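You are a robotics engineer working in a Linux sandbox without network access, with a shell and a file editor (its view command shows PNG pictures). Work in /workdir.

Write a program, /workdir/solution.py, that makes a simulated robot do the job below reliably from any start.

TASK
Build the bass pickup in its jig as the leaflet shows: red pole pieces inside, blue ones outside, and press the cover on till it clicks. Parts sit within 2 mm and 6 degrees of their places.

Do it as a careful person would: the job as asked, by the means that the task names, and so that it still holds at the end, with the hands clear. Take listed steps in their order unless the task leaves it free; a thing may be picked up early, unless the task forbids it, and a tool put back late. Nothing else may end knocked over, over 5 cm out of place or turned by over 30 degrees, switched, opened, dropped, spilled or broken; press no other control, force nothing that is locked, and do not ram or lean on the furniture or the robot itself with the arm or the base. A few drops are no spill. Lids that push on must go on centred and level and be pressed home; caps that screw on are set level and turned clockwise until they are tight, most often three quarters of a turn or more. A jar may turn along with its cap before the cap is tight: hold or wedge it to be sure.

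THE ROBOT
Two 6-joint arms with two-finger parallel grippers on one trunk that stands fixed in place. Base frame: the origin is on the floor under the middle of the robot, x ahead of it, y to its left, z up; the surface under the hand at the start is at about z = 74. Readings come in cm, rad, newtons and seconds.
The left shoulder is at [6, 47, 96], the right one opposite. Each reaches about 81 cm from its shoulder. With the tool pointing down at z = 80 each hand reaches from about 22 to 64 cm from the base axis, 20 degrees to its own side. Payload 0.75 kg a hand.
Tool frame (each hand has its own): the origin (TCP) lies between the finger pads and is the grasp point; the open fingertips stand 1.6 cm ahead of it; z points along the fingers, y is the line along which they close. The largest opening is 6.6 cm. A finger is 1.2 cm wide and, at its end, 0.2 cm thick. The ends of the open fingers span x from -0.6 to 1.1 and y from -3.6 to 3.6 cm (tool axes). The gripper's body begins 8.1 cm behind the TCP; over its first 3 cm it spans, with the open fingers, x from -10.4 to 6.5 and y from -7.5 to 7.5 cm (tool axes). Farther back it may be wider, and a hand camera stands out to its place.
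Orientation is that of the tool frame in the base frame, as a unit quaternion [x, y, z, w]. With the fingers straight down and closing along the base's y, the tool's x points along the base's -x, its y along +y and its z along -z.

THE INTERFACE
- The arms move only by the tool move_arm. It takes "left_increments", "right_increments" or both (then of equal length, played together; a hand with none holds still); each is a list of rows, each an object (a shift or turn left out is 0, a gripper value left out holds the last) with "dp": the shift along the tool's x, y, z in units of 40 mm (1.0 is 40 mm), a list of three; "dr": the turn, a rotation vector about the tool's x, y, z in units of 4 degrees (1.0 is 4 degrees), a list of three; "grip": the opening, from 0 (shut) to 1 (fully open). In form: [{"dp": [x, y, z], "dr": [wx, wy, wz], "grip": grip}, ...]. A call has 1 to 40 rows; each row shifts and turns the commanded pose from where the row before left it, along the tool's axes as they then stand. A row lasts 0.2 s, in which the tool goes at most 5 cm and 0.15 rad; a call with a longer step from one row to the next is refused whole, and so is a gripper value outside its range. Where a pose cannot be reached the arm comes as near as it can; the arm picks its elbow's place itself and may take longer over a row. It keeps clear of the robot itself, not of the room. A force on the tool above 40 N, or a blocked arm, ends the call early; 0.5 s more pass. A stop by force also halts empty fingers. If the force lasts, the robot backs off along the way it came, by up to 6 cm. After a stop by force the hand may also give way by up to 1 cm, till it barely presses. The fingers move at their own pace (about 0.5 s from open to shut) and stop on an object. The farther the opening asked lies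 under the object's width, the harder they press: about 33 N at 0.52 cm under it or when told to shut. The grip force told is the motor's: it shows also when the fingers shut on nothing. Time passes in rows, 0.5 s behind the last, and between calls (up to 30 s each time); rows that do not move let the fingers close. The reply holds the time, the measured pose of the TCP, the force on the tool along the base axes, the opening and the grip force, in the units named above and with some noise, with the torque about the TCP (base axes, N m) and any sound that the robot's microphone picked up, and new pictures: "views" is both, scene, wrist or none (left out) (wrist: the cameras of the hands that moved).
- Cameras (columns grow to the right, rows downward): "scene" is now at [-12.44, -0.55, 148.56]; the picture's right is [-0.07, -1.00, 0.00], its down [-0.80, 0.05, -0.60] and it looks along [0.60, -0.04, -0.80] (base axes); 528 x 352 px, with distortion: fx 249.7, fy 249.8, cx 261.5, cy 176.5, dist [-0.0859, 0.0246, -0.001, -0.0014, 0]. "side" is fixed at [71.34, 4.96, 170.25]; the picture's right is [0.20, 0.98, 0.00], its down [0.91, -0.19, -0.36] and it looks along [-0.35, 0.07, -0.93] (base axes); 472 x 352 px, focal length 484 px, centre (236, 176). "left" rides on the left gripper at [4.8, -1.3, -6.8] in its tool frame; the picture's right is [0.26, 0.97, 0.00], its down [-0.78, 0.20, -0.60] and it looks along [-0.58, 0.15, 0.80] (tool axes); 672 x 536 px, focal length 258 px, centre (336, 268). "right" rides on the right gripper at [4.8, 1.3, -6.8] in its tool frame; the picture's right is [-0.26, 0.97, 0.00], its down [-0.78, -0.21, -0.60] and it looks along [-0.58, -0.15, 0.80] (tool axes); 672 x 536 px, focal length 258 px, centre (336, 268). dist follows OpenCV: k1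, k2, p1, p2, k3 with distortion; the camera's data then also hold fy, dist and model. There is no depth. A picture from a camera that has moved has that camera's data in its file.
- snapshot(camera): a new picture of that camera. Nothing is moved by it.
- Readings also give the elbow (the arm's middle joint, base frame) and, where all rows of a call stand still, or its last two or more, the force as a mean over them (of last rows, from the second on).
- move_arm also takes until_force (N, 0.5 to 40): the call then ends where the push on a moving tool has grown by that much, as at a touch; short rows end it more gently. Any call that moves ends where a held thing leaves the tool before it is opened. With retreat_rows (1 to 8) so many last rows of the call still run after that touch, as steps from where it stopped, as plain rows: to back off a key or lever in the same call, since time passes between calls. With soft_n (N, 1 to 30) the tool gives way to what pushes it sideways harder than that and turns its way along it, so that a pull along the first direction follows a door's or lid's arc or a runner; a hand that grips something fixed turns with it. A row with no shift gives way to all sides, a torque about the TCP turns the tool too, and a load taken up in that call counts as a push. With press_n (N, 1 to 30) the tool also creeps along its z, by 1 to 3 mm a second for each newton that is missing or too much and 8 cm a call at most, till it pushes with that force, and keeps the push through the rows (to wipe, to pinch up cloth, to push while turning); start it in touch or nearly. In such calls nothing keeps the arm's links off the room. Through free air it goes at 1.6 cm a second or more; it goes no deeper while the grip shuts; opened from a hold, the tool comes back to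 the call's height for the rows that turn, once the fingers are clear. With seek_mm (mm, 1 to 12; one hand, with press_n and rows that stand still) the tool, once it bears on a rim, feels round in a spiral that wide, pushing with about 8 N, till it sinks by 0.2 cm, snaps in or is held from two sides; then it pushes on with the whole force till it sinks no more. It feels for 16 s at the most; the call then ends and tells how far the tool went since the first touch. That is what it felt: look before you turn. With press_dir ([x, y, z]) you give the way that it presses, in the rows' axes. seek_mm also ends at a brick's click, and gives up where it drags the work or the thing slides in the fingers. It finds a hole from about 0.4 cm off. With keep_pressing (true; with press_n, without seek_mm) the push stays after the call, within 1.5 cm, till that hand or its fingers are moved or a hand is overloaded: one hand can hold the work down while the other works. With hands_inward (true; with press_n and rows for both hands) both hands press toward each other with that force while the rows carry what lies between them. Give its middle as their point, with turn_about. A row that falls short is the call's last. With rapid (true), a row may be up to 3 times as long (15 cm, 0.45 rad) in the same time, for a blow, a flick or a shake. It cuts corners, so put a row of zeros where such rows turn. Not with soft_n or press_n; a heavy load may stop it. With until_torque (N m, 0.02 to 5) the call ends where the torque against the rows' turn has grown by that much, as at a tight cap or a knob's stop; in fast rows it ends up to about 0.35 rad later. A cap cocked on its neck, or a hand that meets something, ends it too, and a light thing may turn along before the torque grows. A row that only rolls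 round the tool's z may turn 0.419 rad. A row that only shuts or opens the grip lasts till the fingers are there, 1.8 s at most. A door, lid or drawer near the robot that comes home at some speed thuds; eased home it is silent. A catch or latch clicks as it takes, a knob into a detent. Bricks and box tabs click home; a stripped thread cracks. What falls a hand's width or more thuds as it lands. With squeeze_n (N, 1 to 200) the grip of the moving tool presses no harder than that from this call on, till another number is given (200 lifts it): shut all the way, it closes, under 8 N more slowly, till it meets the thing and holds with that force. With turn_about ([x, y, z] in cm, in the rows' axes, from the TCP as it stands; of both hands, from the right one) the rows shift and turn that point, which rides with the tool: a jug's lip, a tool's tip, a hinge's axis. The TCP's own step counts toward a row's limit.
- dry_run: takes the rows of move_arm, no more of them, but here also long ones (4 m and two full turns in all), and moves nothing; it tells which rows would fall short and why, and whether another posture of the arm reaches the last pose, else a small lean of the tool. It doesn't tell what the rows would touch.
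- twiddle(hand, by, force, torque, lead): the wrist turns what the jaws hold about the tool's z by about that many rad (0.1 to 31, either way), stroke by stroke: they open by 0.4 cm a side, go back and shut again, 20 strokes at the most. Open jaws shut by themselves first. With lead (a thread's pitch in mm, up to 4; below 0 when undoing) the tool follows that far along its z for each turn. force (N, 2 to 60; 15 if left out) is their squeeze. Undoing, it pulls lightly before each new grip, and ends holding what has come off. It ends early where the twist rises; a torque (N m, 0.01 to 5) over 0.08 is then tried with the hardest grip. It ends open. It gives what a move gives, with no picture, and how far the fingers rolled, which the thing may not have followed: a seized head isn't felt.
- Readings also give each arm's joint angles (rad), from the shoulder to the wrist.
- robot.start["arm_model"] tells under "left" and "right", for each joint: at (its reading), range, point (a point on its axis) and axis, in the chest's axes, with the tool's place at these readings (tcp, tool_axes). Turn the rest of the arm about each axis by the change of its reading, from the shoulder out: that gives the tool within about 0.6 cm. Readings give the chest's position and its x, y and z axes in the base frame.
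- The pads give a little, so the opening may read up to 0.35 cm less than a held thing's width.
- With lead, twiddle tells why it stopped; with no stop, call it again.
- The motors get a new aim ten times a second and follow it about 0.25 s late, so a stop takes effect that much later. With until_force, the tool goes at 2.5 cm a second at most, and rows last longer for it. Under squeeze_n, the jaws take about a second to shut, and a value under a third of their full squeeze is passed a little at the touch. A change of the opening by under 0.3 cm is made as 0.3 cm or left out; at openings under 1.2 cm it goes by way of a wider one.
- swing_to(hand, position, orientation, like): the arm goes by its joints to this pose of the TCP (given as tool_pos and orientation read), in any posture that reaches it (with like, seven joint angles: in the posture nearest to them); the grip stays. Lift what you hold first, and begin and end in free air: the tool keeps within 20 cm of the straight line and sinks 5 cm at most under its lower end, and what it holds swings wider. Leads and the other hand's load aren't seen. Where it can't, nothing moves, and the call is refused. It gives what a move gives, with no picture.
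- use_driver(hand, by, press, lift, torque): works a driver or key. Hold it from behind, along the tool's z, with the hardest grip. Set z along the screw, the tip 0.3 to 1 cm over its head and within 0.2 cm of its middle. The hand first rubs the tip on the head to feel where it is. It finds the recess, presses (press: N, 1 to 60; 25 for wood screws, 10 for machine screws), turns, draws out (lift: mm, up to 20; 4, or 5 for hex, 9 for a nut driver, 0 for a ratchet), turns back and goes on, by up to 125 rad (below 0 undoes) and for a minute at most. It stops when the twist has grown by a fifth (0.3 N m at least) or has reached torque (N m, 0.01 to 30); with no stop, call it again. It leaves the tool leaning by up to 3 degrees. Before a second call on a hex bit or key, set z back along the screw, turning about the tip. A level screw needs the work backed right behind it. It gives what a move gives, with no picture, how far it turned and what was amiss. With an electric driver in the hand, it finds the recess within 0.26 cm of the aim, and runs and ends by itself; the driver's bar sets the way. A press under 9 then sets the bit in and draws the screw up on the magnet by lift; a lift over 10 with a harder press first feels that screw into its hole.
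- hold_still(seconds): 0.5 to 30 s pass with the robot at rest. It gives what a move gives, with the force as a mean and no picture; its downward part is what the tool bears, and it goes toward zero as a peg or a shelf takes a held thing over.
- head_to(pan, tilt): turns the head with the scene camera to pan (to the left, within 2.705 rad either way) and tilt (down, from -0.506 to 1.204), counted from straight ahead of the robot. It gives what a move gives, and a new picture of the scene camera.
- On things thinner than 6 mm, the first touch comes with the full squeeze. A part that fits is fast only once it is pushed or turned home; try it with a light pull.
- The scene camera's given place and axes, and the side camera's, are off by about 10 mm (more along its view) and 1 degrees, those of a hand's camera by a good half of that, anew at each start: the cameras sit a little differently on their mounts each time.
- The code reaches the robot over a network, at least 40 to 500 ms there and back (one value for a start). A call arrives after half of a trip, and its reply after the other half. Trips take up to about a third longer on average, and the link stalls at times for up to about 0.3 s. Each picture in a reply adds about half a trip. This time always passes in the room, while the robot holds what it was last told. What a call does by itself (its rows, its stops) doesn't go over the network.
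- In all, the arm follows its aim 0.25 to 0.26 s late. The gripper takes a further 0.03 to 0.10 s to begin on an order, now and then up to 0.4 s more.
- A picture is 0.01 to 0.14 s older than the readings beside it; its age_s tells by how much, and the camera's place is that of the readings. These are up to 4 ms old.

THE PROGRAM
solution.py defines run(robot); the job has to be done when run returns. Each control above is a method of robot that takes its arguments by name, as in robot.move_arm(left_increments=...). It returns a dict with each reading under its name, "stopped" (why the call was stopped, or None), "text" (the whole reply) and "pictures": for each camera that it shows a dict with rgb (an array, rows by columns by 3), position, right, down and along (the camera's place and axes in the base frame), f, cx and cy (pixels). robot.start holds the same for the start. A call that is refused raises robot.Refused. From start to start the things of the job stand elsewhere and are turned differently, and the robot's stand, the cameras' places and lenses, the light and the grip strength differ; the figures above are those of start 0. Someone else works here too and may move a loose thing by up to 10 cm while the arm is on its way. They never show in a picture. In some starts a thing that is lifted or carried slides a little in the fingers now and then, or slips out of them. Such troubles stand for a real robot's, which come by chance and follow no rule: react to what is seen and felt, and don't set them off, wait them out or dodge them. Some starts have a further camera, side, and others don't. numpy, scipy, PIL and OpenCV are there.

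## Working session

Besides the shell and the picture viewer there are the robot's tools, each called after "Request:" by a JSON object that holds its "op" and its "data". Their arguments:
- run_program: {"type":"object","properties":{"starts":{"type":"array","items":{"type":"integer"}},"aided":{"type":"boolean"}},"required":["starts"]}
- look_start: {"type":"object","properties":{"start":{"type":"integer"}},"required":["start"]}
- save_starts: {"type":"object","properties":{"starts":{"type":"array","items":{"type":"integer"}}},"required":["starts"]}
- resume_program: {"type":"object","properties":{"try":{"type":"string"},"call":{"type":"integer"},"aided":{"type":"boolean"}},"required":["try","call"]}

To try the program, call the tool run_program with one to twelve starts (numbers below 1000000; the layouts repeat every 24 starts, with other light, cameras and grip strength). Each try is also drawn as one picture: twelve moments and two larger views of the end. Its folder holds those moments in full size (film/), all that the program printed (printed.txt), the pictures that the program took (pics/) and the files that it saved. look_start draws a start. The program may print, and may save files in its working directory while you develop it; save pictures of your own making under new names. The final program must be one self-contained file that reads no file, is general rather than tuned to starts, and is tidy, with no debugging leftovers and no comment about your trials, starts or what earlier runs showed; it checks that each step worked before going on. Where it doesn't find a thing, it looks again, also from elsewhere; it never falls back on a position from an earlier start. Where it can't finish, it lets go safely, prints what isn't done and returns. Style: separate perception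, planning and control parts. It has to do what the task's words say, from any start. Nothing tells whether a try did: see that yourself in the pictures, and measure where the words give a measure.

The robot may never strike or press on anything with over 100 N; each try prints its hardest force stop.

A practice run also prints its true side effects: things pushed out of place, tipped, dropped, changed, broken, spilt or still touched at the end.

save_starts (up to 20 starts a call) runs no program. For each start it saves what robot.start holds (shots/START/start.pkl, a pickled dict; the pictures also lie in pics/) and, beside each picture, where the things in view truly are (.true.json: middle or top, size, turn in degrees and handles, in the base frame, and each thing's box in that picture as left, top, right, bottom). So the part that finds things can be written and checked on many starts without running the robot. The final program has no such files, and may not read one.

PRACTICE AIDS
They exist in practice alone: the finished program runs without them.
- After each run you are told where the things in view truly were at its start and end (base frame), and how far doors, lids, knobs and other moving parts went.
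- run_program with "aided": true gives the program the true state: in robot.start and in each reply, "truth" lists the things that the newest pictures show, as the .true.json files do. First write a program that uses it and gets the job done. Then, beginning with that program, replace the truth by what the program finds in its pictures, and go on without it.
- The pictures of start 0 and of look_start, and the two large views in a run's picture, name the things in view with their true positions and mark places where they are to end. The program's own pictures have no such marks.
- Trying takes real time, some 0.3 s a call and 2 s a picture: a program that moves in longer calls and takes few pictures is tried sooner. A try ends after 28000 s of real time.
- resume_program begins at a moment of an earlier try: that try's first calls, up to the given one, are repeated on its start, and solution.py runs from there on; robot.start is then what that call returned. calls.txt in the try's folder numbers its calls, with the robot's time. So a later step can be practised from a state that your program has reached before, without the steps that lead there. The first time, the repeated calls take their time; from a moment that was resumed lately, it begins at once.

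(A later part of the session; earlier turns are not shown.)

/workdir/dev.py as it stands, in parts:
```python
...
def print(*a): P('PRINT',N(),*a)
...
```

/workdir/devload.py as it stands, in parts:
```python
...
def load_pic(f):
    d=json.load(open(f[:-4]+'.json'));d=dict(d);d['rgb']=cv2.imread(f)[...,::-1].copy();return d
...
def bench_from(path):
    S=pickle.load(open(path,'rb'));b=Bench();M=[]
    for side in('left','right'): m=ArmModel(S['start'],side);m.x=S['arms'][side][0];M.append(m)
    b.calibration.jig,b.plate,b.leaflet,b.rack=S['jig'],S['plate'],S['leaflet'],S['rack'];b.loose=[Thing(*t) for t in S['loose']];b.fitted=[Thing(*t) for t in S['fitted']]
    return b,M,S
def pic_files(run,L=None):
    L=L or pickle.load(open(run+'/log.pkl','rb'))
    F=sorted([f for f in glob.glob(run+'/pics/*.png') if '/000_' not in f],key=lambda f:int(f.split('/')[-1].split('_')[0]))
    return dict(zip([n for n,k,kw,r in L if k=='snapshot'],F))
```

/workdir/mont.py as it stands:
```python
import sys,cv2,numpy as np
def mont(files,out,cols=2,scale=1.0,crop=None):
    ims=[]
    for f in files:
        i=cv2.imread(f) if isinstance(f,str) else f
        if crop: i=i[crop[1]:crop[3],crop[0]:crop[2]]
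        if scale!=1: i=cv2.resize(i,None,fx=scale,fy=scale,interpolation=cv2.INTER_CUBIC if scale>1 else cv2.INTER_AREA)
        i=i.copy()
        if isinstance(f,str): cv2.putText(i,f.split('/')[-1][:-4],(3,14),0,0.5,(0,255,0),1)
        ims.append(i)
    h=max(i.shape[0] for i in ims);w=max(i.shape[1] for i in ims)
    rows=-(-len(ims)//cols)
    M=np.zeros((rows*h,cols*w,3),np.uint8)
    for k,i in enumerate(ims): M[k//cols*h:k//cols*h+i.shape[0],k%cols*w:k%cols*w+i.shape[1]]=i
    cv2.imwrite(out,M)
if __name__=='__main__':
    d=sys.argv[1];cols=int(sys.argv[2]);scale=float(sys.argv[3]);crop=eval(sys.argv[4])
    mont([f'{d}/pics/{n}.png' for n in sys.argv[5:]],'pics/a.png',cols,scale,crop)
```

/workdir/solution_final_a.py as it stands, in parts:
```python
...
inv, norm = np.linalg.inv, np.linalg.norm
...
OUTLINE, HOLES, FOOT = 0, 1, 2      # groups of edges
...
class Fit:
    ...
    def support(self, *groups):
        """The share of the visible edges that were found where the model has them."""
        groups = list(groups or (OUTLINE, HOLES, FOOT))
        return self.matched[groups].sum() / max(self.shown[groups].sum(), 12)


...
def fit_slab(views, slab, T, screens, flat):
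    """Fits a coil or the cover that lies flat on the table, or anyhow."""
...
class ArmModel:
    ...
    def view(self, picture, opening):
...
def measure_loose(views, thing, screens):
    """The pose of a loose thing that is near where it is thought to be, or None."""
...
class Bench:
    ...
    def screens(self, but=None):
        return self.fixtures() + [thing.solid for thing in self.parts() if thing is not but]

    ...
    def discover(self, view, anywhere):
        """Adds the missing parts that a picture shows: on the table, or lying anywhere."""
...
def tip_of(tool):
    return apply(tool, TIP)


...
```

View /workdir/pics/miss207.png

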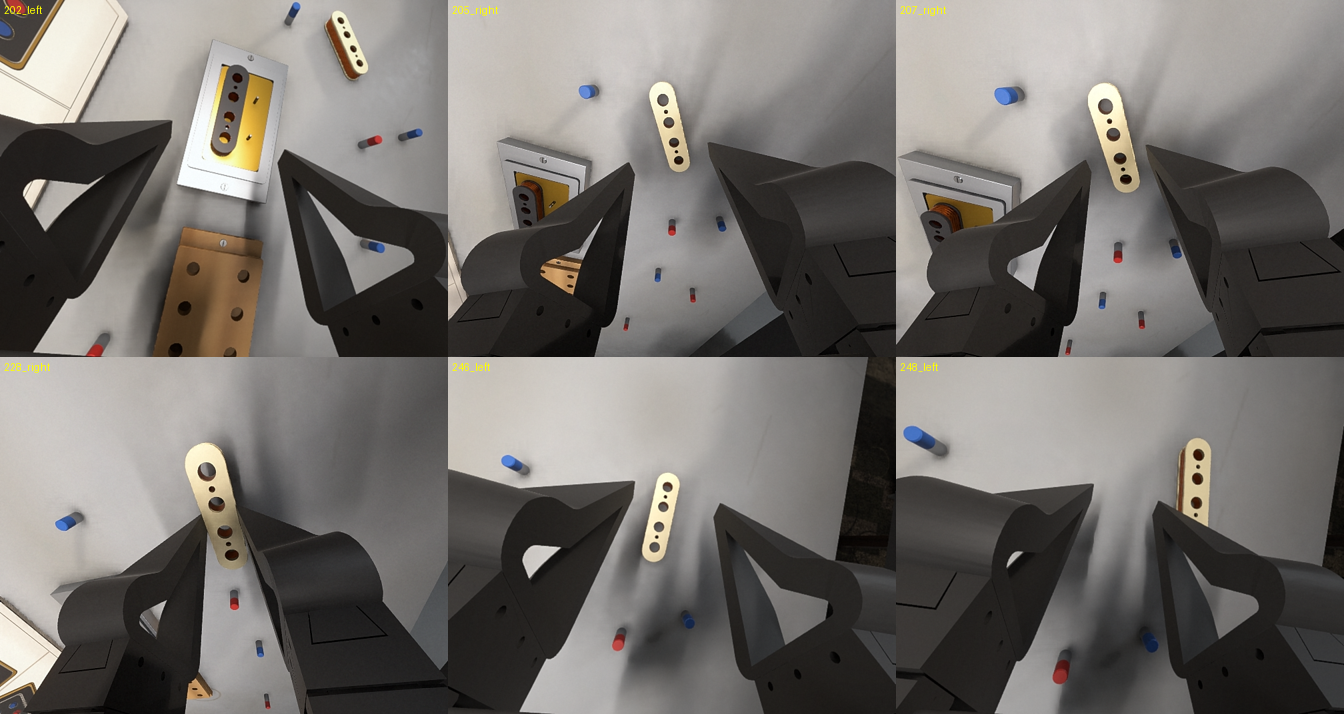

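```bash
cd /workdir && cat devload.py devlib.py | head -190; ls runs/031_start11* -d; ls runs/031_start110 | head -30
```

```text
import pickle,sys,glob,time
for _f in sorted(glob.glob('/workdir/src/[a-z]_*.py')): exec(compile(open(_f).read(),_f,'exec'))
np.set_printoptions(precision=2,suppress=True,linewidth=200,floatmode='fixed',sign=' ')
from mont import mont
def bgr(p): return np.ascontiguousarray(np.clip(p['rgb'] if isinstance(p,dict) else p.rgb,0,255).astype(np.uint8)[...,::-1])
def gam(i,g=0.55): return (255*(i/255.)**g).astype(np.uint8)
def view3(h,pic,opening=6.6,_c={}):
    if not _c:
        st=pickle.load(open('shots/3/start.pkl','rb'));cal=pickle.load(open('cal3.pkl','rb'))
        for k in cal:
            m=_c[k]=ArmModel(st,k);m.x[:6]=cal[k][1];m.x[6:12]=untwist(inv(m.given_mount)@cal[k][2])
    return _c[h].view(pic,opening)
def rect(v,T,xr,yr,ppc):
    X,Y=np.meshgrid(np.arange(xr[0]*ppc,xr[1]*ppc)/ppc,np.arange(yr[0]*ppc,yr[1]*ppc)/ppc)
    uv=v.project(apply(T,np.stack([X,Y,0*X],-1))).astype(np.float32)
    return np.ascontiguousarray(np.clip(cv2.remap(v.rgb,uv[...,0],uv[...,1],cv2.INTER_CUBIC),0,255).astype(np.uint8)[...,::-1])
def grid(im,xr,yr,ppc,step=1,col=(0,255,0)):
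    o=im.copy()
    for x in np.arange(np.ceil(xr[0]),xr[1],step): cv2.line(o,(int((x-xr[0])*ppc),0),(int((x-xr[0])*ppc),9999),col if x else (0,0,255));cv2.putText(o,'%g'%x,(int((x-xr[0])*ppc)+2,12),0,.4,col)
    for y in np.arange(np.ceil(yr[0]),yr[1],step): cv2.line(o,(0,int((y-yr[0])*ppc)),(9999,int((y-yr[0])*ppc)),col if y else (0,0,255));cv2.putText(o,'%g'%y,(2,int((y-yr[0])*ppc)-2),0,.4,col)
    return cv2.addWeighted(im,.55,o,.45,0)
def overlay(v,items,size=330,pad=12,g=.7,text='',screens=()):
    """crop round the first item; draws model edge points of all (shape,T)"""
    U=[]
    for sh,T in items:
        e=sh.edges(apply(inv(T),v.eye));P=apply(T,e.points);U.append((v.project(P),v.sees(P,screens)))
    u=np.clip(U[0][0],0,v.size);c=(u.min(0)+u.max(0))/2;s=size/(np.ptp(u,axis=0).max()+2*pad)
    A=np.array([[s,0,size/2-s*c[0]],[0,s,size/2-s*c[1]]]);im=gam(cv2.warpAffine(bgr(v),A,(size,size),flags=cv2.INTER_CUBIC),g)
    for k,(u,ok) in enumerate(U):
        for p in (u[ok]-c)*s+size/2: cv2.circle(im,(int(p[0]*16),int(p[1]*16)),14,[(0,255,0),(255,255,0),(255,0,255)][min(k,2)],-1,cv2.LINE_AA,4)
    cv2.putText(im,text,(3,14),0,.45,(0,255,255));return im
def dims(views,make,d0,T,free=(0,1,2,5),iters=6):
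    """joint fit of shape dimensions and pose; each view may shift a little"""
    d=np.array(d0,float);n=len(d);x=np.zeros(6);sh=np.zeros((len(views),3))
    for reach in (4,3,2,2,2,2)[:iters]:
        F=[]
        for k,v in enumerate(views):
            Tk=shift(*sh[k])@T@twist(x);eye=apply(inv(Tk),v.eye);e=make(d).edges(eye);ok=v.sees(apply(Tk,e.points))
            if ok.sum()>10: F.append((k,v,eye,ok,len(ok),*search_edges(v,e[ok].moved(Tk),reach)))
        def res(z):
            S=make(z[:n]);xx=np.zeros(6);xx[list(free)]=z[n:n+len(free)];s=z[n+len(free):].reshape(-1,3);o=[]
            for k,v,eye,ok,m,px,nr,w in F:
                P=S.edges(eye).points
                o.append(np.sum((v.project(apply(shift(*s[k])@T@twist(xx),P[ok]))-px)*nr,1)*np.sqrt(w) if len(P)==m else np.zeros(ok.sum()))
            return np.concatenate(o+[s.ravel()/0.02,(z[:n]-d0)/0.5])
        z0=np.r_[d,x[list(free)],sh.ravel()];r,J=jacobian(res,z0);st=np.zeros(len(z0))
        for i in range(6):
            w=1/(1+((r+J@st)/(0.2*reach))**2)**2;w[-sh.size-n:]=1;st=-np.linalg.solve(J.T@(J*w[:,None])+1e-6*np.eye(len(z0)),J.T@(w*r))
        z=z0+st;d=z[:n];x[list(free)]=z[n:n+len(free)];sh=z[n+len(free):].reshape(-1,3)
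    return d,T@twist(x),sh
import json,copy
def load_pic(f):
    d=json.load(open(f[:-4]+'.json'));d=dict(d);d['rgb']=cv2.imread(f)[...,::-1].copy();return d
def model_from(state,side):
    S=pickle.load(open(state,'rb'));m=ArmModel(S['start'],side);m.x=S['arms'][side][0];return m,S
def rel(T,S):
    e=untwist(inv(S)@T);return 'mm %s deg %s'%(e[:3]*10,e[3:]/DEG)
def run_views(run,state=None):
    state=state or sorted(glob.glob(run+'/state_*.pkl'))[0];V=[];S=None;M={}
    for side in('left','right'): M[side],S=model_from(state,side)
    for f in sorted(glob.glob(run+'/pics/*_left.png')+glob.glob(run+'/pics/*_right.png')):
        side=f[:-4].split('_')[-1]
        if '/000_' in f: continue
        v=M[side].view(load_pic(f),6.6);v.name=f.split('/')[-1][:-4];v.side=side;V.append(v)
    return V,S,M
def crop(v,p,r=3.0,size=240,g=.7,text=''):
    c=v.project(np.array(p,float));h=r*v.f/max((np.array(p)-v.eye)@v.T[:3,2],1);s=size/2/h
    im=gam(cv2.warpAffine(bgr(v),np.array([[s,0,size/2-s*c[0]],[0,s,size/2-s*c[1]]]),(size,size),flags=cv2.INTER_CUBIC),g)
    cv2.putText(im,text,(3,14),0,.45,(0,255,255));return im
def tile(L,cols=6,name='pics/a.png'):
    L=L+[L[0]*0]*(-len(L)%cols);cv2.imwrite(name,np.vstack([np.hstack(L[i:i+cols]) for i in range(0,len(L),cols)]))
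def bench_from(path):
    S=pickle.load(open(path,'rb'));b=Bench();M=[]
    for side in('left','right'): m=ArmModel(S['start'],side);m.x=S['arms'][side][0];M.append(m)
    b.calibration.jig,b.plate,b.leaflet,b.rack=S['jig'],S['plate'],S['leaflet'],S['rack'];b.loose=[Thing(*t) for t in S['loose']];b.fitted=[Thing(*t) for t in S['fitted']]
    return b,M,S
def pic_files(run,L=None):
    L=L or pickle.load(open(run+'/log.pkl','rb'))
    F=sorted([f for f in glob.glob(run+'/pics/*.png') if '/000_' not in f],key=lambda f:int(f.split('/')[-1].split('_')[0]))
    return dict(zip([n for n,k,kw,r in L if k=='snapshot'],F))

import pickle,json,glob,os,time,traceback
np.set_printoptions(precision=2,suppress=True,linewidth=220,floatmode='fixed')
_out=open('dev.txt','w')
def P(*a): _out.write(' '.join(map(str,a))+'\n');_out.flush()
class Counting:
    def __init__(s,robot,n=0): s.r=robot;s.n=n;s.start=robot.start;s.Refused=robot.Refused;s.log=[]
    def __getattr__(s,k):
        f=getattr(s.r,k)
        def g(**kw):
            s.n+=1;r=f(**kw)
            s.log.append((s.n,k,kw,{a:b for a,b in r.items() if a not in('pictures',)}))
            if r.get('stopped'): P('  STOP',s.n,r['stopped'])
            for l in r.get('text','').split('\n'):
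                if 'out of reach' in l or l and not l.startswith(('hardest','left','right','time_s','chest','head pan','Shown','pict','stops so far','stopped in')) and k!='snapshot': P('  TEXT',s.n,l[:260])
            return r
        return g
def bgr(p): return np.ascontiguousarray(np.clip(p['rgb'] if isinstance(p,dict) else p.rgb,0,255).astype(np.uint8)[...,::-1])
def gam(i,g=0.55): return (255*(i/255.)**g).astype(np.uint8)
def overlay(v,items,size=240,pad=12,g=.7,text='',screens=()):
    U=[]
    for sh,T in items:
        e=sh.edges(apply(inv(T),v.eye));P_=apply(T,e.points);U.append((v.project(P_),v.sees(P_,screens)))
    u=np.clip(U[0][0],0,v.size);c=(u.min(0)+u.max(0))/2;s=size/(np.ptp(u,axis=0).max()+2*pad)
    A=np.array([[s,0,size/2-s*c[0]],[0,s,size/2-s*c[1]]]);im=gam(cv2.warpAffine(bgr(v),A,(size,size),flags=cv2.INTER_CUBIC),g)
    for k,(u,ok) in enumerate(U):
        for p in (u[ok]-c)*s+size/2: cv2.circle(im,(int(p[0]*16),int(p[1]*16)),11,[(0,255,0),(255,255,0),(255,0,255)][min(k,2)],-1,cv2.LINE_AA,4)
    cv2.putText(im,text,(3,14),0,.45,(0,255,255));return im
SHEET=[]
def sheet(name='sheet.png',cols=8):
    if SHEET:
        n=-len(SHEET)%cols;L=SHEET+[SHEET[0]*0]*n
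        cv2.imwrite(name,np.vstack([np.hstack(L[i:i+cols]) for i in range(0,len(L),cols)]))
def rel(T,S):
    if T is None: return 'None'
    e=untwist(inv(S)@T);return '[%.1f %.1f %.1f|%.1f %.1f %.1f]'%(*e[:3]*10,*e[3:]/DEG)
def tt(t): return t and (t.name,t.T,t.seen_from,t.moves)
def save_state(B,tag):
    b=B.bench;r=B.arms[0].robot
    pickle.dump(dict(n=r.n,start={**r.start,'pictures':{k:{**v,'rgb':np.zeros(v['rgb'].shape[:2]+(0,))} for k,v in r.start['pictures'].items()}},arms={a.side:(a.model.x,a.command,a.drift,{k:v for k,v in a.reply.items() if k!='pictures'},a.sinking,tt(a.load)) for a in B.arms},jig=b.jig,plate=b.plate,leaflet=b.leaflet,rack=b.rack,
      loose=[tt(t) for t in b.loose],fitted=[tt(t) for t in b.fitted],active=B.active and B.active.side,last_seen=B.last_seen),open('state_%s.pkl'%tag,'wb'));P('checkpoint',tag,'t=%.0f'%(B.active.reply['time_s'] if B.active else 0),time.strftime('%X'))
def load_state(robot,path):
    S=pickle.load(open(path,'rb'));robot=Counting(robot,S['n']);robot.start=S['start'];B=Builder(robot);b=B.bench
    for a in B.arms:
        a.model.x,a.command,a.drift,r,a.sinking,l=S['arms'][a.side];a.note(r);a.load=l and Thing(*l)
        if a.side==S['active']: B.active=a
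    b.calibration.jig,b.plate,b.leaflet,b.rack=S['jig'],S['plate'],S['leaflet'],S['rack'];b.loose=[Thing(*t) for t in S['loose']];b.fitted=[Thing(*t) for t in S['fitted']]
    B.last_seen=S.get('last_seen');return B
def hook(owner,name):
    def deco(w):
        if isinstance(owner,dict):
            f=owner[name];owner[name]=lambda *a,**k:w(f,*a,**k)
        else:
            f=getattr(owner,name);setattr(owner,name,lambda *a,**k:w(f,*a,**k))
        return w
    return deco
G=globals();CUR={}
def N(): return CUR['B'].arms[0].robot.n
def show_map(b): return ' '.join('%s(%.1f,%.1f%s)'%(t.name[:3]+t.name[-4],*t.T[:2,3],',L' if t.is_lying else '') for t in b.loose)
@hook(Builder,'__init__')
def _(f,B,robot): CUR['B']=B;f(B,robot if isinstance(robot,Counting) else Counting(robot))
@hook(Builder,'calibrate')
def _(f,B,a):
    r=f(B,a);c=B.bench.calibration;P('cal',a.side,len(r),a.model.x[:6]/DEG,c.jig[:3,3],'%.1f'%(yaw_of(c.jig)/DEG),norm(c.misses(c.jig),axis=1).round().astype(int)[-len(r):]);return r
@hook(Builder,'search')
def _(f,B,*a,**k):
    m=B.bench.missing();n=N();f(B,*a,**k)
    if m: b=B.bench;P('search',len(m),'calls',n,N(),'missing',b.missing(),show_map(b),'leaflet',b.leaflet is not None and b.leaflet[:2,3],'rack',b.rack is not None and b.rack[:2,3])
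def print(*a): P('PRINT',N(),*a)
@hook(Builder,'move_part')
def _(f,B,name,seat): save_state(B,str(N()));return f(B,name,seat)
@hook(Builder,'locate')
def _(f,B,arm,thing,grasp,views):
    T=thing.T;n=len(B.bench.loose)
    try: f(B,arm,thing,grasp,views)
    except Trouble:
        if views: SHEET.append(overlay(views[-1],[(thing.shape,thing.T)],text='%d LOCATE'%N(),pad=40))
        raise
    finally:
        if norm((T-thing.T)[:3,3])>.4 or n!=len(B.bench.loose): P('  located',N(),rel(thing.T,T),show_map(B.bench) if n!=len(B.bench.loose) else '')
@hook(Arm,'bear_down')
def _(f,a,depth):
    T=a.tool;o=[];send=a.send;r=unit((T[:3,3]-a.chain.shoulder)*(1,1,0));A=np.array([r,np.cross(UP,r),UP]);n=N()
    def s(rows,**kw): send(rows,**kw);o.append('%.0f,%.0f,%.1f/%.0f,%.0f,%.0f'%(*A@(tip_of(a.tool)-tip_of(T))*10,*A@a.reply[a.side+'_contact_force']))
    a.send=s
    try: return f(a,depth)
    finally: del a.send;P('  bear',n,depth,a.clicked,' '.join(o))
@hook(G,'plan_clearing')
@hook(G,'plan_step')
def _(f,b,models,name='clearing',*seat):
    t=time.time();c=f(b,models,*((name,*seat) if seat else ()))
    if c is None: seat and P('PLAN none',name,show_map(b));return c
    ch=c.grasp.model.chain;P('PLAN',N(),name,c.source[:2,3],'seat' if c.to_seat else c.target[:2,3],'L' if ch.shoulder[1]>0 else 'R','skew %.0f'%(c.grasp.skew/DEG)*(c.grasp.skew!=0),'lean %.0f off %.1f cost %.1f span %.1f %.1f (%.1fs)'%(np.arcsin(c.grasp.tool[0,2])/DEG,tip_of(c.grasp.tool)[0],c.cost,ch.span(c.source@c.grasp.taking),ch.span(c.target@c.grasp.tool),time.time()-t));return c
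@hook(G,'plan_seating')
def _(f,m,load,seat,b):
    r=f(m,load,seat,b)
    if r is None or tilt_of(r[0])>.01: P('  seating',r and (tilt_of(r[0])/DEG,r[1]))
    return r
@hook(Bench,'measure_held')
def _(f,b,v,load):
    h=f(b,v,load);P('  held',N(),rel(h,load.T));CUR['held']=(load.shape,v.tool@(load.T if h is None else h))
    if h is None: SHEET.append(overlay(v,[CUR['held']],text='%d NOT held'%N(),pad=30))
    return h
@hook(Bench,'measure_plate')
def _(f,b,v,screens=()):
    r=f(b,v,screens)
    if not r or norm((b.plate-b.jig)[:3,3])>.15: P('  plate',r,rel(b.plate,b.jig))
    if CUR['B'].active.load: SHEET.append(overlay(v,[(Assembly(b.fitted),b.plate),CUR['held']],text='%d seat'%N()))
    return r
@hook(Bench,'measure_fitted')ls: cannot access 'runs/031_start11*': No such file or directory
ls: cannot access 'runs/031_start110': No such file or directory
```

```bash
cd /workdir && cat src/g_planning.py
```

```text
# ======================================================================================
# Planning
# ======================================================================================

LONGEST_SPAN = 60.0
JOINT_MARGINS = np.array([0.18, 0.025, 0.18, 0.18, 0.18, 0.18])
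TRAVEL_HEIGHT = TABLE_Z + 7.0       # of the fingertips
HOVER = 2.5                         # above a grasp
HANDOVER = (38, 0)                  # where both hands reach the table most easily

# How far the fingers' lowest corner reaches below the top of a part that they hold.
GRIP_DEPTH = {"black coil": 0.65, "cream coil": 0.42, "cover": 1.0,
              "red pole": 0.8, "blue pole": 0.8}
GRASP_PLAY, TIGHT_PLAY, RELEASE_PLAY = 1.6, 0.75, 0.55      # the opening beyond a part's width
CAUGHT = 0.38                       # a part that is this far in its seat can only go on down
PRESSING_CORNER = TIP - (TIP_HALF_WIDTH, 0, 0)


def raised(T, height):
    return shift(z=height) @ T


def grounded(T, shape):
    """The pose straight above or below T in which a part touches the table."""
    return raised(T, TABLE_Z - apply(T, shape.solid.corners)[:, 2].min())


def tip_of(tool):
    return apply(tool, TIP)


@functools.lru_cache(64)
def hand_shape(opening):
    """The hand's bodies, and points on their edges."""
    fingers = finger_solids(opening)
    points = [s.outline(0.3 if s.corners[:, 2].max() > 0 else 1.0) for s in fingers + HAND_BODY]
    return fingers + HAND_BODY, np.unique(np.vstack(points).round(3), axis=0)


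def clearance(tool, opening, obstacles, load=None):
    """The least distance of the hand, and of the points that it carries, from the obstacles."""
    solids, points = hand_shape(round(opening, 1))
    points = apply(tool, points if load is None else np.vstack([points, load]))
    least = 10.0
    for obstacle in obstacles:
        if obstacle.distance(tool[:3, 3]) < 24:
            least = min(least, obstacle.distance(points).min())
        if least < 0:
            break
        if obstacle.distance(tool[:3, 3]) < 12 and obstacle is not TABLE:
            corners = apply(inv(tool), obstacle.corners)
            least = min(least, *(solid.distance(corners).min() for solid in solids))
    return least


def strain(model, tool, tolerance=0.0):
    """How awkward a pose is for an arm; infinite where it is out of reach by over tolerance."""
    span, q = model.chain.span(tool), model.joints_for(tool)
    room = np.min(np.minimum(q - model.chain.low, model.chain.high - q) / JOINT_MARGINS)
    if span > LONGEST_SPAN + tolerance or room < 1 - tolerance or q[4] < 0.22 - 0.1 * tolerance:
        return np.inf
    return ((max(span - 56.5, 0) / 2) ** 2 + (max(0.55 - q[4], 0) / 0.2) ** 2
            + max(2.6 - room, 0))


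def misgiving(model, tool):
    """The extra cost of a pose or a lean like those at which the present step went wrong."""
    return sum(2.5 * np.exp(-norm(untwist(inv(T) @ tool) / (9, 9, 9, 0.2, 0.2, 0.3)) ** 2)
               + 0.4 * np.exp(-((T - tool)[2, 0] / 0.15) ** 2) for T in model.shunned)


def crowding(room):
    """The extra cost of a pose that leaves the hand this little room."""
    return 12 * max(0.45 - room, 0)


def lifted(tool):
    return raised(tool, max(TRAVEL_HEIGHT - tip_of(tool)[2], 0))


def joint_path(stations, step):
    """Joint angles from station to station, no joint turning by more than step at a time."""
    return [a + (b - a) * t for a, b in zip(stations, stations[1:])
            for t in np.linspace(0, 1, int(abs(b - a).max() / step) + 2)[1:]]


def plan_route(model, start, goal, opening, obstacles, load=None):
    """Stations in joint angles from one pose to another, clear of the obstacles, or None."""
    first, last = model.joints_for(lifted(start)), model.joints_for(lifted(goal))
    room = min(clearance(model.tool(q), opening, obstacles, load) for q in (first, last)) - 0.2
    halfway = model.tool((first + last) / 2)
    inward = unit((model.chain.shoulder - halfway[:3, 3]) * (1, 1, 0))
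    detours = ((0, 0), (3, 0), (5, 5), (9, 10), (14, 15), (20, 20), (7, 0), (12, -3))
    for margin, (up, back) in itertools.product((2.0, 0.7), detours):
        via = (first + last) / 2
        via[:3] = model.joints_for(shift(*(up * UP + back * inward)) @ halfway)[:3]
        stations = [first, via, last] if up else [first, last]
        if all(clearance(model.tool(q), opening, obstacles, load) > min(margin, room)
               for q in joint_path(stations, 0.07)):
            return stations
    return None


def aimed_at(model, point, heading, lean, distance):
    """The tool pose from which the camera has the point clear of the fingers."""
    spot = apply(model.mount, unit(np.array([0, -0.55, 1.0])) * distance)
    return pose(hand_axes(heading, lean), point) @ shift(*-spot)


def bearing(model, point):
    x, y, _ = point - model.chain.shoulder
    return np.arctan2(y, x)


def sweep_view(model, count):
    """The count-th of a series of high views along the table, in search of the baseplate."""
    point = np.array([(54.0, 40.0)[count // 5 % 2], (5, 17, -7, 29, -19)[count % 5], TABLE_Z])
    return aimed_at(model, point, bearing(model, point) + 0.3, 25 * DEG, 30 + count // 10 * 4)


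def plate_view(model, jig, taken, obstacles, margin):
    """The view of the baseplate in the posture that is most unlike those taken so far."""
    rim, options = apply(jig, PLATE.top.points), []
    for turn, lean, distance in itertools.product(range(-165, 180, 30), (-40, -25, 5, 20, 35),
                                                  (15, 18, 22, 28)):
        tool = aimed_at(model, jig[:3, 3], bearing(model, jig[:3, 3]) + turn * DEG, lean * DEG,
                        distance)
        if strain(model, tool) < 3:
            q = model.joints_for(tool)
            novelty = min([norm((q - other) * (3, 2, 2, 1, 2, 0.5)) for other in taken], default=0)
            options.append((0.06 * distance - novelty, tool))
    for _, tool in sorted(options, key=lambda option: option[0]):
        if (clearance(tool, FULL_OPENING, obstacles) > margin
                and model.camera(tool, FULL_OPENING).sees(rim, margin=margin / 10).mean() > 0.9):
            return tool
    return None


def table_cells():
    cells = np.array([(x, y, TABLE_Z + 1) for x in np.arange(*WORK_AREA[:, 0], 3.0)
                      for y in np.arange(*WORK_AREA[:, 1], 3.0)])
    return cells[on_table(cells, -2)]


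def well_seen(camera, points, screens):
    sight = camera.eye - points
    return (camera.sees(points, screens, 0.8) & (norm(sight, axis=1) < 34)
            & (unit(sight)[:, 2] > 0.55))


def search_view(model, cells, weights, bench, random):
    """The worth and the tool pose of the view that shows most of the weighted cells."""
    options, leaflet = [], bench.fixtures()[:1]
    for cell in random.choice(cells, 14, p=weights / weights.sum()):
        for turn, lean in itertools.product(range(-150, 151, 60), (-40, -25, 5, 20)):
            tool = aimed_at(model, cell, bearing(model, cell) + turn * DEG, lean * DEG, 24)
            if strain(model, tool) < 3 and tip_of(tool)[2] > TRAVEL_HEIGHT + 2:
                seen = well_seen(model.camera(tool, FULL_OPENING), cells, leaflet)
                options.append((weights[seen].sum(), tool))
    for worth, tool in sorted(options, key=lambda option: -option[0]):
        if clearance(tool, FULL_OPENING, bench.obstacles()) > 3:
            return worth, tool
    return 0, None


def seat_view(model, load, seat, bench):
    """The tool pose above a seat from which the held part hides least of the work."""
    above = raised(seat, entry_height(load.name) + 2.4) @ inv(load.T)
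    across = unit(above[:3, 1] * (1, 1, 0))
    assembly, options = Assembly(bench.fitted), []
    for a, b in itertools.product((0, -2.5, 2.5, -5, 5), (0, -2.5, 2.5)):
        tool = shift(*(a * across + b * np.cross(UP, across))) @ above
        if strain(model, tool) < 5 and clearance(tool, load.shape.width, bench.obstacles(),
                                                 load.solid.corners) > 1.0:
            camera = model.camera(tool, load.shape.width)
            points = apply(bench.plate, assembly.edges(apply(inv(bench.plate), camera.eye)).points)
            shown = camera.sees(points, [load.solid.moved(tool)], 0.2).sum()
            options.append((min(shown, 110) - 6 * np.hypot(a, b), tool))
    return max(options, key=lambda option: option[0], default=(0, above))[1]


def inspection_view(model, tool, thing, bench):
    """A pose near the tool's from which the camera sees a fitted part at a slant."""
    rim, options = apply(bench.plate, PLATE.top.points), []
    for offset in itertools.product(range(-9, 10, 3), range(-9, 10, 3), (0, 3)):
        moved = shift(*offset) @ lifted(tool)
        cost = strain(model, moved)
        if cost < 3:
            camera = model.camera(moved, FULL_OPENING)
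            sight = camera.eye - thing.middle
            shown = 2 * share_shown(camera, thing, []) + camera.sees(rim).mean()
            slant = np.arccos(unit(sight)[2])
            cost = 0.3 * cost + abs(slant / DEG - 35) / 12 + norm(sight) / 6 - 3 * shown
            options.append((cost, moved))
    for _, moved in sorted(options, key=lambda option: option[0]):
        if clearance(moved, FULL_OPENING, bench.obstacles()) > 1.2:
            return moved
    return lifted(tool)


def press_pose(model, point, obstacles):
    """The easiest pose in which the shut fingers' lowest corner is on a point, or None."""
    options = []
    for heading, lean in itertools.product(range(0, 360, 10), range(9, 46, 3)):
        tool = pose(hand_axes(heading * DEG, -lean * DEG), point) @ shift(*-PRESSING_CORNER)
        cost = strain(model, tool) + strain(model, lifted(tool)) / 2 + (lean / 28) ** 2
        if cost < np.inf:
            room = clearance(tool, 0.0, obstacles)
            options.append((cost + crowding(room) + misgiving(model, tool), room, tool))
    return min((option for option in options if option[1] > 0), key=lambda option: option[0],
               default=[None])[-1]


def entry_height(name):
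    """How high above its seat a part meets what it has to slip into or over."""
    return PIN_HEIGHT if SHAPES[name] is COIL else COIL.height


def release_height(name):
    """How high above its seat a part is let go, with the fingers clear of the coils' tops."""
    if name in ("black coil", "cover"):
        return 0.12
    return max(GRIP_DEPTH[name] - SHAPES[name].height + COIL.height + 0.2, 0.45)


def seatings(name, seat, plate):
    """Each pose in which a part can enter its seat, and the height at which to let it go.

    The level one comes first. Tipping a part toward the robot shortens the reach; it is then
    let go as soon as it is caught.
    """
    yield seat, release_height(name)
    for degrees in {COIL: (3, 6, 8), COVER: (2, 4)}.get(SHAPES[name], ()):
        yield (turned_about(seat, seat[:3, 3], np.r_[0, 0, 0, degrees * DEG * plate[:3, 0]]),
               max(release_height(name), entry_height(name) - 2.4 / degrees))


def plan_seating(model, load, seat, bench):
    """The pose and the height at which to let a held part go over its seat, or None."""
    opening, entry = load.shape.width + RELEASE_PLAY, entry_height(load.name)
    for tolerance in (0, 0.5):
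        for goal, lowest in seatings(load.name, seat, bench.plate):
            for height in np.arange(lowest - 0.05, entry - 0.17, 0.03):
                tool = raised(goal, height) @ inv(load.T)
                if strain(model, tool, tolerance) == np.inf:
                    break
                if clearance(tool, opening, bench.obstacles()) > 0.04:
                    return goal, height
    return None


@dataclass(eq=False)
class Grasp:
    """A way to hold a part: the tool's pose in the part's axes."""
    model: ArmModel
    tool: np.ndarray
    cost: float
    skew: float = 0.0               # the shutting fingers turn the part by this much
    play: float = GRASP_PLAY

    @property
    def taking(self):
        """The tool's pose in the part's axes before the fingers shut."""
        return pose(rot_z(self.skew)) @ self.tool

    def opening(self, shape):
        return FULL_OPENING if self.skew else min(shape.width + self.play, FULL_OPENING)


def grasps_of(thing, models):
    """All grasps with the fingers on the part's two sides."""
    shape = thing.shape
    if thing.is_lying:
        yield from lying_grasps(shape, models, (42, 45, 48, 51), (0.6,))
        return
    offsets = (0,) if thing.is_pole else (0, -1, 1, -2, 2, -2.8, 2.8)
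    angles = range(6, 55, 3)
    for model, degrees, side, offset in itertools.product(models, angles, (-1, 1), offsets):
        lean = side * degrees * DEG
        bite = GRIP_DEPTH[thing.name] - TIP_HALF_WIDTH * abs(np.sin(lean))
        tool = pose(hand_axes(0, lean), (offset, 0, shape.height - bite)) @ shift(*-TIP)
        yield Grasp(model, tool, (degrees / 28) ** 2 + (offset / 1.6) ** 2 + (side > 0) * 1.5)


def lying_grasps(rod, models, angles, bites):
    """Grasps of a lying pole, at these angles to its axis and this far from its top."""
    for model, degrees, side, bite in itertools.product(models, angles, (-1, 1), bites):
        lean = side * degrees * DEG
        offset = side * (0.3 - TIP_HALF_WIDTH * abs(np.cos(lean)))
        tool = pose(hand_axes(0, lean), (offset, 0, rod.height - bite)) @ shift(*-TIP)
        yield Grasp(model, tool, ((degrees - 90) / 28) ** 2 + (bite - 0.9) ** 2 + (side > 0) * 1.5)


def skewed(grasps, thing):
    """Grasps askew to a part's sides, for parts that lie too far away to be taken squarely."""
    skews = {COIL: (12, 20, 28, 36), COVER: (8, 14)}.get(thing.shape, ())
    return [replace(grasp, cost=grasp.cost + (skew / 12) ** 2, skew=side * skew * DEG)
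            for grasp in grasps for skew in skews for side in (-1, 1)
            if 0.45 < abs(grasp.tool[0, 2]) < 0.7 and abs(tip_of(grasp.tool)[0]) < 2.5]


def tightened(grasps):
    """The same grasps with the fingers barely open, for parts that have close neighbours."""
    return [replace(grasp, play=TIGHT_PLAY) for grasp in grasps]


def equivalents(T, shape):
    """The poses in which a part looks the same."""
    turns = 24 if isinstance(shape, Rod) and tilt_of(T) < 45 * DEG else 2
    return [T @ pose(rot_z(2 * np.pi * k / turns)) for k in range(turns)]


class Site:
    """A place where a thing is taken, left or fitted, and the hand's room there."""

    def __init__(self, bench, thing, T, use):
        self.thing, self.shape, self.use = thing, thing.shape, use
        self.poses, self.obstacles = equivalents(T, thing.shape), bench.obstacles(thing)
        self.reached, self.checked = {}, {}

    def tool(self, T, grasp):
        return T @ (grasp.taking if self.use == "take" else grasp.tool)

    def options(self, grasp):
        """The cost and the number of each pose of the part in which the grasp is in reach."""
        if grasp not in self.reached:
            tools = [self.tool(T, grasp) for T in self.poses]
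            costs = [strain(grasp.model, tool) for tool in tools]
            self.reached[grasp] = sorted((cost + misgiving(grasp.model, tools[k]), k)
                                         for k, cost in enumerate(costs) if cost < np.inf)
        return self.reached[grasp]

    def room(self, T, grasp):
        """How near the hand, and a part that it turns, come to anything on the way down."""
        tool, opening, swept = self.tool(T, grasp), grasp.opening(self.shape), None
        if self.use == "fit":
            opening = self.shape.width + RELEASE_PLAY
        if grasp.skew and self.use == "take":
            swept = apply(inv(grasp.tool), self.shape.rim[0][::4] + 0.6 * UP)
        return min(clearance(raised(tool, h), opening, self.obstacles, swept)
                   for h in (0, 0.7, 1.5, HOVER, 5))

    def best(self, grasp):
        """The cost and the part's pose of the best approach; crowded ones cost more."""
        if grasp not in self.checked:
            best = np.inf, None
            for cost, k in self.options(grasp):
                T = self.poses[k]
                if cost < best[0] and strain(grasp.model, lifted(self.tool(T, grasp))) < np.inf:
                    room = self.room(T, grasp)
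                    cost += crowding(room) if room > 0.03 else np.inf
                    if cost < best[0]:
                        best = cost, T
            self.checked[grasp] = best
        return self.checked[grasp]


@dataclass
class Carry:
    """One pick and place: the grasp, and the part's poses before and after."""
    grasp: Grasp
    source: np.ndarray
    target: np.ndarray
    cost: float
    thing: Thing
    to_seat: bool


def plan_carry(grasps, source, target):
    """The easiest carry from one site to another, or None."""
    bounds = []
    for grasp in grasps:
        there = target.options(grasp)
        here = source.options(grasp) if there else []
        if here:
            bounds.append((grasp.cost + there[0][0] + here[0][0], grasp))
    best = None
    for bound, grasp in sorted(bounds, key=lambda item: item[0]):
        if best and bound >= best.cost:
            break
        leaving, after = target.best(grasp)
        taking, before = source.best(grasp) if leaving < np.inf else (np.inf, None)
        cost = grasp.cost + taking + leaving
        if cost < (best.cost if best else np.inf):
            best = Carry(grasp, before, after, cost, source.thing, target.use == "fit")
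    return best


def free_places(bench, thing):
    """Poses on open table that both hands reach, the roomiest first."""
    spots = np.array([(x, y, TABLE_Z) for x in range(32, 47, 2) for y in range(-12, 13, 3)])
    solids = bench.screens(thing)
    room = np.min([solid.distance(spots + 0.4 * UP) for solid in solids], axis=0)
    aside = norm(spots[:, :2] - HANDOVER, axis=1)
    worth = np.minimum(room - thing.shape.length / 2, 5) - 0.08 * aside
    outline = [0.5 * UP] if thing.is_pole else thing.shape.solid.outline(0.5)
    for k in np.argsort(-worth)[:12:2]:
        for yaw in (0,) if thing.is_pole else (90, 60, 120, 30, 150, 0):
            T = pose(rot_z(yaw * DEG), spots[k])
            if min(solid.distance(apply(T, outline)).min() for solid in solids) > 1.5:
                yield T


def resting_place(bench, model, tool, load):
    """Where to leave a part, however it sits in the fingers: upright if that can be done."""
    grasp, places = Grasp(model, inv(load.T), 0), list(free_places(bench, load))
    for T in places:
        cost, T = Site(bench, load, T, "leave").best(grasp)
        if cost < np.inf:
            return T
    for T in places:
        T = grounded(pose((tool @ load.T)[:3, :3], T[:3, 3]), load.shape)
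        if strain(model, T @ grasp.tool) < np.inf:
            return T
    return None


def plan_relay(bench, thing, grasps, final, target):
    """The cost and the first leg of the easiest way to the seat by way of the open table."""
    source, relays = Site(bench, thing, thing.T, "take"), []
    grasps = [grasp for grasp in grasps if source.options(grasp)]
    if all(source.best(grasp)[0] == np.inf for grasp in grasps):
        return np.inf, None
    for T in free_places(bench, thing):
        place = Site(bench, thing, T, "leave")
        first = plan_carry(grasps, source, place)
        second = first and plan_carry(final, place, target)
        if second:
            relays.append((second.cost + 0.5 * first.cost, first))
        if len(relays) >= (1 if thing.is_pole else 5):
            break
    return min(relays, key=lambda relay: relay[0], default=(np.inf, None))


def plan_laying(bench, models, thing):
    """A carry that lays a lying pole on the open table, where it can then be stood up."""
    rod, source = thing.shape, Site(bench, thing, thing.T, "take")
    wide = list(lying_grasps(rod, models, range(45, 136, 15), (0.9, 0.5, 1.3, 0.2, 1.6)))
    grasps = ([grasp for grasp in wide if source.best(grasp)[0] < np.inf]
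              or [grasp for grasp in tightened(wide) if source.best(grasp)[0] < np.inf])
    raising = list(grasps_of(thing, models))
    for T in free_places(bench, thing) if grasps else ():
        upright, options = Site(bench, thing, T, "leave"), []
        for yaw in range(0, 360, 30):
            lying = T @ pose(rot_z(yaw * DEG) @ rot_y(np.pi / 2), rod.radius * UP)
            place = Site(bench, thing, lying @ shift(z=-rod.height / 2), "leave")
            first = plan_carry(grasps, source, place)
            second = first and plan_carry(raising, place, upright)
            if second:
                options.append((first.cost + second.cost, first))
        if options:
            return min(options, key=lambda option: option[0])[1]
    return None


def plan_way(bench, models, things, T):
    """The next carry that brings one of some like things to T, or to where that is easier."""
    name = things[0].name
    target = Site(bench, things[0] if len(things) == 1 else Thing(name, T), T, "fit")
    final = [grasp for grasp in grasps_of(Thing(name, T), models)
             if grasp.tool[0, 2] < 0 and target.options(grasp)]
    direct = [plan_carry(final, Site(bench, thing, thing.T, "take"), target)
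              for thing in things if tilt_of(thing.T) < 25 * DEG]
    best = min(filter(None, direct), key=lambda carry: carry.cost, default=None)
    if not final or best and (best.cost < 8 or best.thing.moves):
        return best
    for thing in sorted(things, key=lambda thing: thing.moves):
        grasps = list(grasps_of(thing, models))
        cost, carry = plan_relay(bench, thing, grasps, final, target)
        for others in (skewed(grasps, thing), tightened(grasps)):
            if not carry and not best:
                cost, carry = plan_relay(bench, thing, others, final, target)
        if not carry and not best and thing.is_lying:
            carry = plan_laying(bench, models, thing)
        if carry and (best is None or cost < best.cost):
            return carry
    return best


def plan_step(bench, models, name, seat):
    """The next carry for a step of the leaflet, or None."""
    things = [thing for thing in bench.loose if thing.name == name]
    for T, height in seatings(name, bench.plate @ seat, bench.plate) if things else ():
        carry = plan_way(bench, models, things, raised(T, height))
        if carry:
            return carry
    return None


def plan_clearing(bench, models):
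    """A carry that brings out a pole that the filled jig would put out of reach, or None."""
    filled = Solid.box((-4.3, 4.3), (-2.3, 2.3), (0, 2.1)).moved(bench.jig)
    for thing in bench.loose:
        if thing.is_pole and not thing.moves and filled.distance(thing.middle) < 16:
            grasps = list(grasps_of(thing, models))
            later = Site(bench, thing, thing.T, "take")
            later.obstacles.append(filled)
            if all(later.best(grasp)[0] > 5 for grasp in grasps):
                source = Site(bench, thing, thing.T, "take")
                for T in free_places(bench, thing):
                    carry = plan_carry(grasps, source, Site(bench, thing, T, "leave"))
                    if carry:
                        return carry
    return None
```

```bash
cd /workdir && ls -d runs/03[012]_* runs/029_* | tr '\n' ' ' && cat > an26.py <<'EOF'
exec(open('devload.py').read())
# second look at slabs: last picture alone against both
for run in sorted(glob.glob('runs/029_*')+glob.glob('runs/03[012]_*'))[int(sys.argv[1])::2]:
    L=pickle.load(open(run+'/log.pkl','rb'));F=pic_files(run,L)
    states=sorted((int(f.split('_')[-1][:-4]),f) for f in glob.glob(run+'/state_*.pkl') if f.split('_')[-1][:-4].isdigit())
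    out=[]
    for i,(n,k,kw,r) in enumerate(L):
        rows=kw.get('left_increments') or kw.get('right_increments') or []
        if len(rows)==1 and rows[0].get('grip')==0:
            snaps=[(m,kw2['camera'],L[j-1][3]) for j,(m,k2,kw2,r2) in enumerate(L[:i]) if k2=='snapshot'][-2:]
            side=snaps[0][1]
            w=r[side+'_gripper_width']
            if w<1.5: continue
            st=[f for m,f in states if m<n][-1];b,M,S=bench_from(st);m=M[side=='right']
            V=[m.view(load_pic(F[s[0]]),s[2][side+'_gripper_width']) for s in snaps]
            if not b.loose: 
                b.discover(V[0],False)
            c=[t for t in b.loose if not t.is_pole and norm((t.middle-tip_of(V[1].tool))[:2])<4.5]
            if not c: continue
            t=c[0];b.loose.remove(t)
            T=measure_loose(V[:1],t,b.screens())
            if T is None: out.append('first none');continue
            t.T=T
            both=fit_slab(V,t.shape,t.T,b.screens(),t.is_flat);last=fit_slab(V[-1:],t.shape,t.T,b.screens(),t.is_flat)
            out.append('%s %.2f/%.2f %.1f'%(t.name[:3],last.support(HOLES),last.support(OUTLINE),10*norm((both.T-last.T)[:3,3])))
    print(run[5:],' | '.join(out),flush=True)
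EOF
(timeout 500 python3 an26.py 0 > o1.txt 2>&1 & timeout 500 python3 an26.py 1 > o2.txt 2>&1; wait); echo; cat o1.txt o2.txt | sort
```

```text
runs/029_start18 runs/029_start26 runs/029_start30 runs/029_start39 runs/029_start44 runs/029_start5 runs/029_start8 runs/029_start9 runs/030_start49 runs/030_start52 runs/030_start55 runs/030_start59 runs/030_start60 runs/030_start61 runs/030_start62 runs/030_start64 runs/030_start67 runs/030_start69 runs/031_start49 runs/031_start61 runs/031_start72 runs/031_start75 runs/031_start82 runs/031_start87 runs/031_start89 runs/031_start92 runs/031_start94 runs/031_start95 runs/032_start120 runs/032_start121 runs/032_start122 runs/032_start123 runs/032_start124 runs/032_start125 runs/032_start126 runs/032_start127 runs/032_start128 runs/032_start129 
029_start18 bla 0.91/0.99 0.1 | bla 0.90/0.87 0.1 | cre 0.97/1.00 0.5 | cre 0.99/0.99 0.0 | cov 0.77/0.99 0.5
029_start26 bla 0.86/0.94 1.7 | bla 0.92/0.94 0.3 | cre 0.99/1.00 0.4 | cre 0.98/0.99 0.2 | cov 0.88/0.98 0.6 | cov 0.82/1.00 0.7
029_start30 cre 0.99/0.98 0.1 | cre 0.97/0.92 0.2 | cov 0.76/0.99 0.1
029_start39 bla 0.99/1.00 0.1 | bla 0.84/0.92 1.5 | cre 0.90/0.92 0.4 | cre 1.00/0.99 0.3 | cov 0.84/0.99 0.1 | cov 0.87/0.93 0.5
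029_start44 bla 0.69/0.94 0.7 | bla 0.90/0.97 0.3 | cre 0.97/1.00 0.0 | cre 0.93/0.99 0.1 | cov 0.89/0.95 0.2 | cov 0.90/0.99 0.0
029_start5 bla 0.78/0.83 0.3 | cre 0.98/0.99 0.1 | cov 0.85/1.00 0.2
029_start8 bla 0.91/0.89 0.6 | bla 0.86/0.90 0.1 | cre 0.99/0.98 0.1 | cov 0.83/0.98 0.1
029_start9 bla 0.94/0.87 0.1 | cre 0.99/0.99 0.1 | cov 0.85/0.93 0.2
030_start49 first none | cre 0.99/0.91 0.5 | cov 0.85/1.00 0.1 | cov 0.73/0.99 0.2
030_start52 bla 0.92/0.93 0.1 | bla 0.69/1.00 0.2 | cre 0.94/0.98 0.2 | cov 0.81/0.95 0.1
030_start55 bla 0.87/0.97 0.2 | cre 0.99/0.99 0.4 | cre 0.99/0.99 0.3 | cov 0.95/0.90 0.1 | cov 0.82/0.99 0.0
030_start59 bla 0.75/0.98 0.1 | cre 0.98/1.00 0.1 | cov 0.82/0.96 0.1 | cov 0.76/0.99 0.1
030_start60 bla 0.83/0.93 0.1 | cre 0.99/1.00 0.2 | cov 0.94/0.99 0.2
030_start61 bla 0.95/0.95 0.2 | cre 1.00/1.00 0.2
030_start62 bla 0.94/0.95 0.1 | cre 0.85/0.95 0.1 | cov 0.78/1.00 0.2
030_start64 bla 0.86/0.93 0.0 | cre 0.97/0.97 0.2 | cov 0.89/0.98 0.1
030_start67 bla 0.75/0.94 0.2 | cre 1.00/0.99 0.1 | cov 0.82/0.99 0.2
030_start69 bla 0.94/0.99 0.2 | cre 0.95/0.99 0.1 | cov 0.86/0.96 0.1
031_start49 bla 0.85/0.88 0.2 | cre 0.99/0.99 0.1 | cre 0.99/0.98 0.2 | cov 0.85/1.00 0.2 | cov 0.73/0.98 0.2
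031_start61 bla 0.96/0.93 0.1 | cre 1.00/1.00 0.1 | cov 0.91/0.99 0.3
031_start72 bla 0.89/0.96 0.1 | bla 0.71/0.92 0.2 | cre 0.99/0.96 0.1 | cre 0.98/0.99 0.2 | cov 0.87/0.88 0.3 | cov 0.72/0.99 0.1
031_start75 bla 0.83/0.91 0.1 | cre 1.00/0.99 0.2 | cov 0.93/0.92 0.2
031_start82 bla 0.87/0.98 0.2 | cre 0.98/0.99 0.1 | cre 0.98/0.98 0.1 | cov 0.83/0.99 0.0
031_start87 bla 0.68/0.90 1.1 | cre 0.98/0.97 0.1 | cre 0.99/0.97 0.1 | cov 0.86/0.98 0.1 | cov 0.83/0.91 0.1
031_start89 bla 0.97/0.95 0.1 | cre 0.99/1.00 0.1 | cov 0.93/0.86 0.0
031_start92 bla 0.73/0.96 0.1 | bla 0.82/0.68 0.4 | cre 0.92/0.96 0.1 | cre 0.93/0.89 0.2 | cov 0.82/0.97 0.1 | cov 0.87/0.98 0.1
031_start94 bla 0.70/0.85 0.2 | cre 0.98/0.98 0.2 | cov 0.80/0.95 0.2
031_start95 bla 0.79/0.88 0.1 | cre 0.94/0.98 0.1 | cov 0.81/0.99 0.1
032_start120 bla 0.92/0.95 0.2 | bla 0.85/0.85 0.1 | cre 1.00/0.98 0.1 | cre 1.00/0.99 0.1
032_start121 bla 0.86/0.82 0.1 | cre 0.98/0.99 0.1 | cre 0.95/0.94 0.3 | cov 0.85/1.00 0.2 | cov 0.87/0.99 0.0
032_start122 bla 0.82/0.92 0.5 | bla 0.86/0.82 0.4 | cre 0.99/1.00 0.1
032_start123 bla 0.97/0.99 0.1 | cre 0.99/0.99 0.1 | cov 0.91/0.78 0.1 | cov 0.91/0.79 0.3
032_start124 bla 0.92/0.97 0.2 | bla 0.78/0.86 0.1 | cre 0.95/0.86 0.1 | cov 0.85/0.97 0.1
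032_start125 bla 0.78/0.92 0.1 | cre 0.99/0.98 0.1 | cov 0.83/1.00 0.1 | cov 0.79/0.92 0.2
032_start126 bla 0.80/0.95 0.2 | cre 0.98/0.98 0.2 | cre 0.96/0.98 0.4
032_start127 bla 0.87/0.99 0.2 | cre 0.93/0.99 0.0 | cov 0.82/0.98 0.1 | cov 0.85/0.99 0.1
032_start128 bla 0.82/0.82 0.1 | bla 0.82/0.98 0.2 | cre 0.97/0.98 0.2 | cre 0.97/0.98 0.2 | cov 0.89/0.98 0.1 | cov 0.77/0.99 0.2
032_start129 bla 0.88/0.96 0.7 | bla 0.77/0.90 0.1 | cre 0.96/0.99 0.3
```

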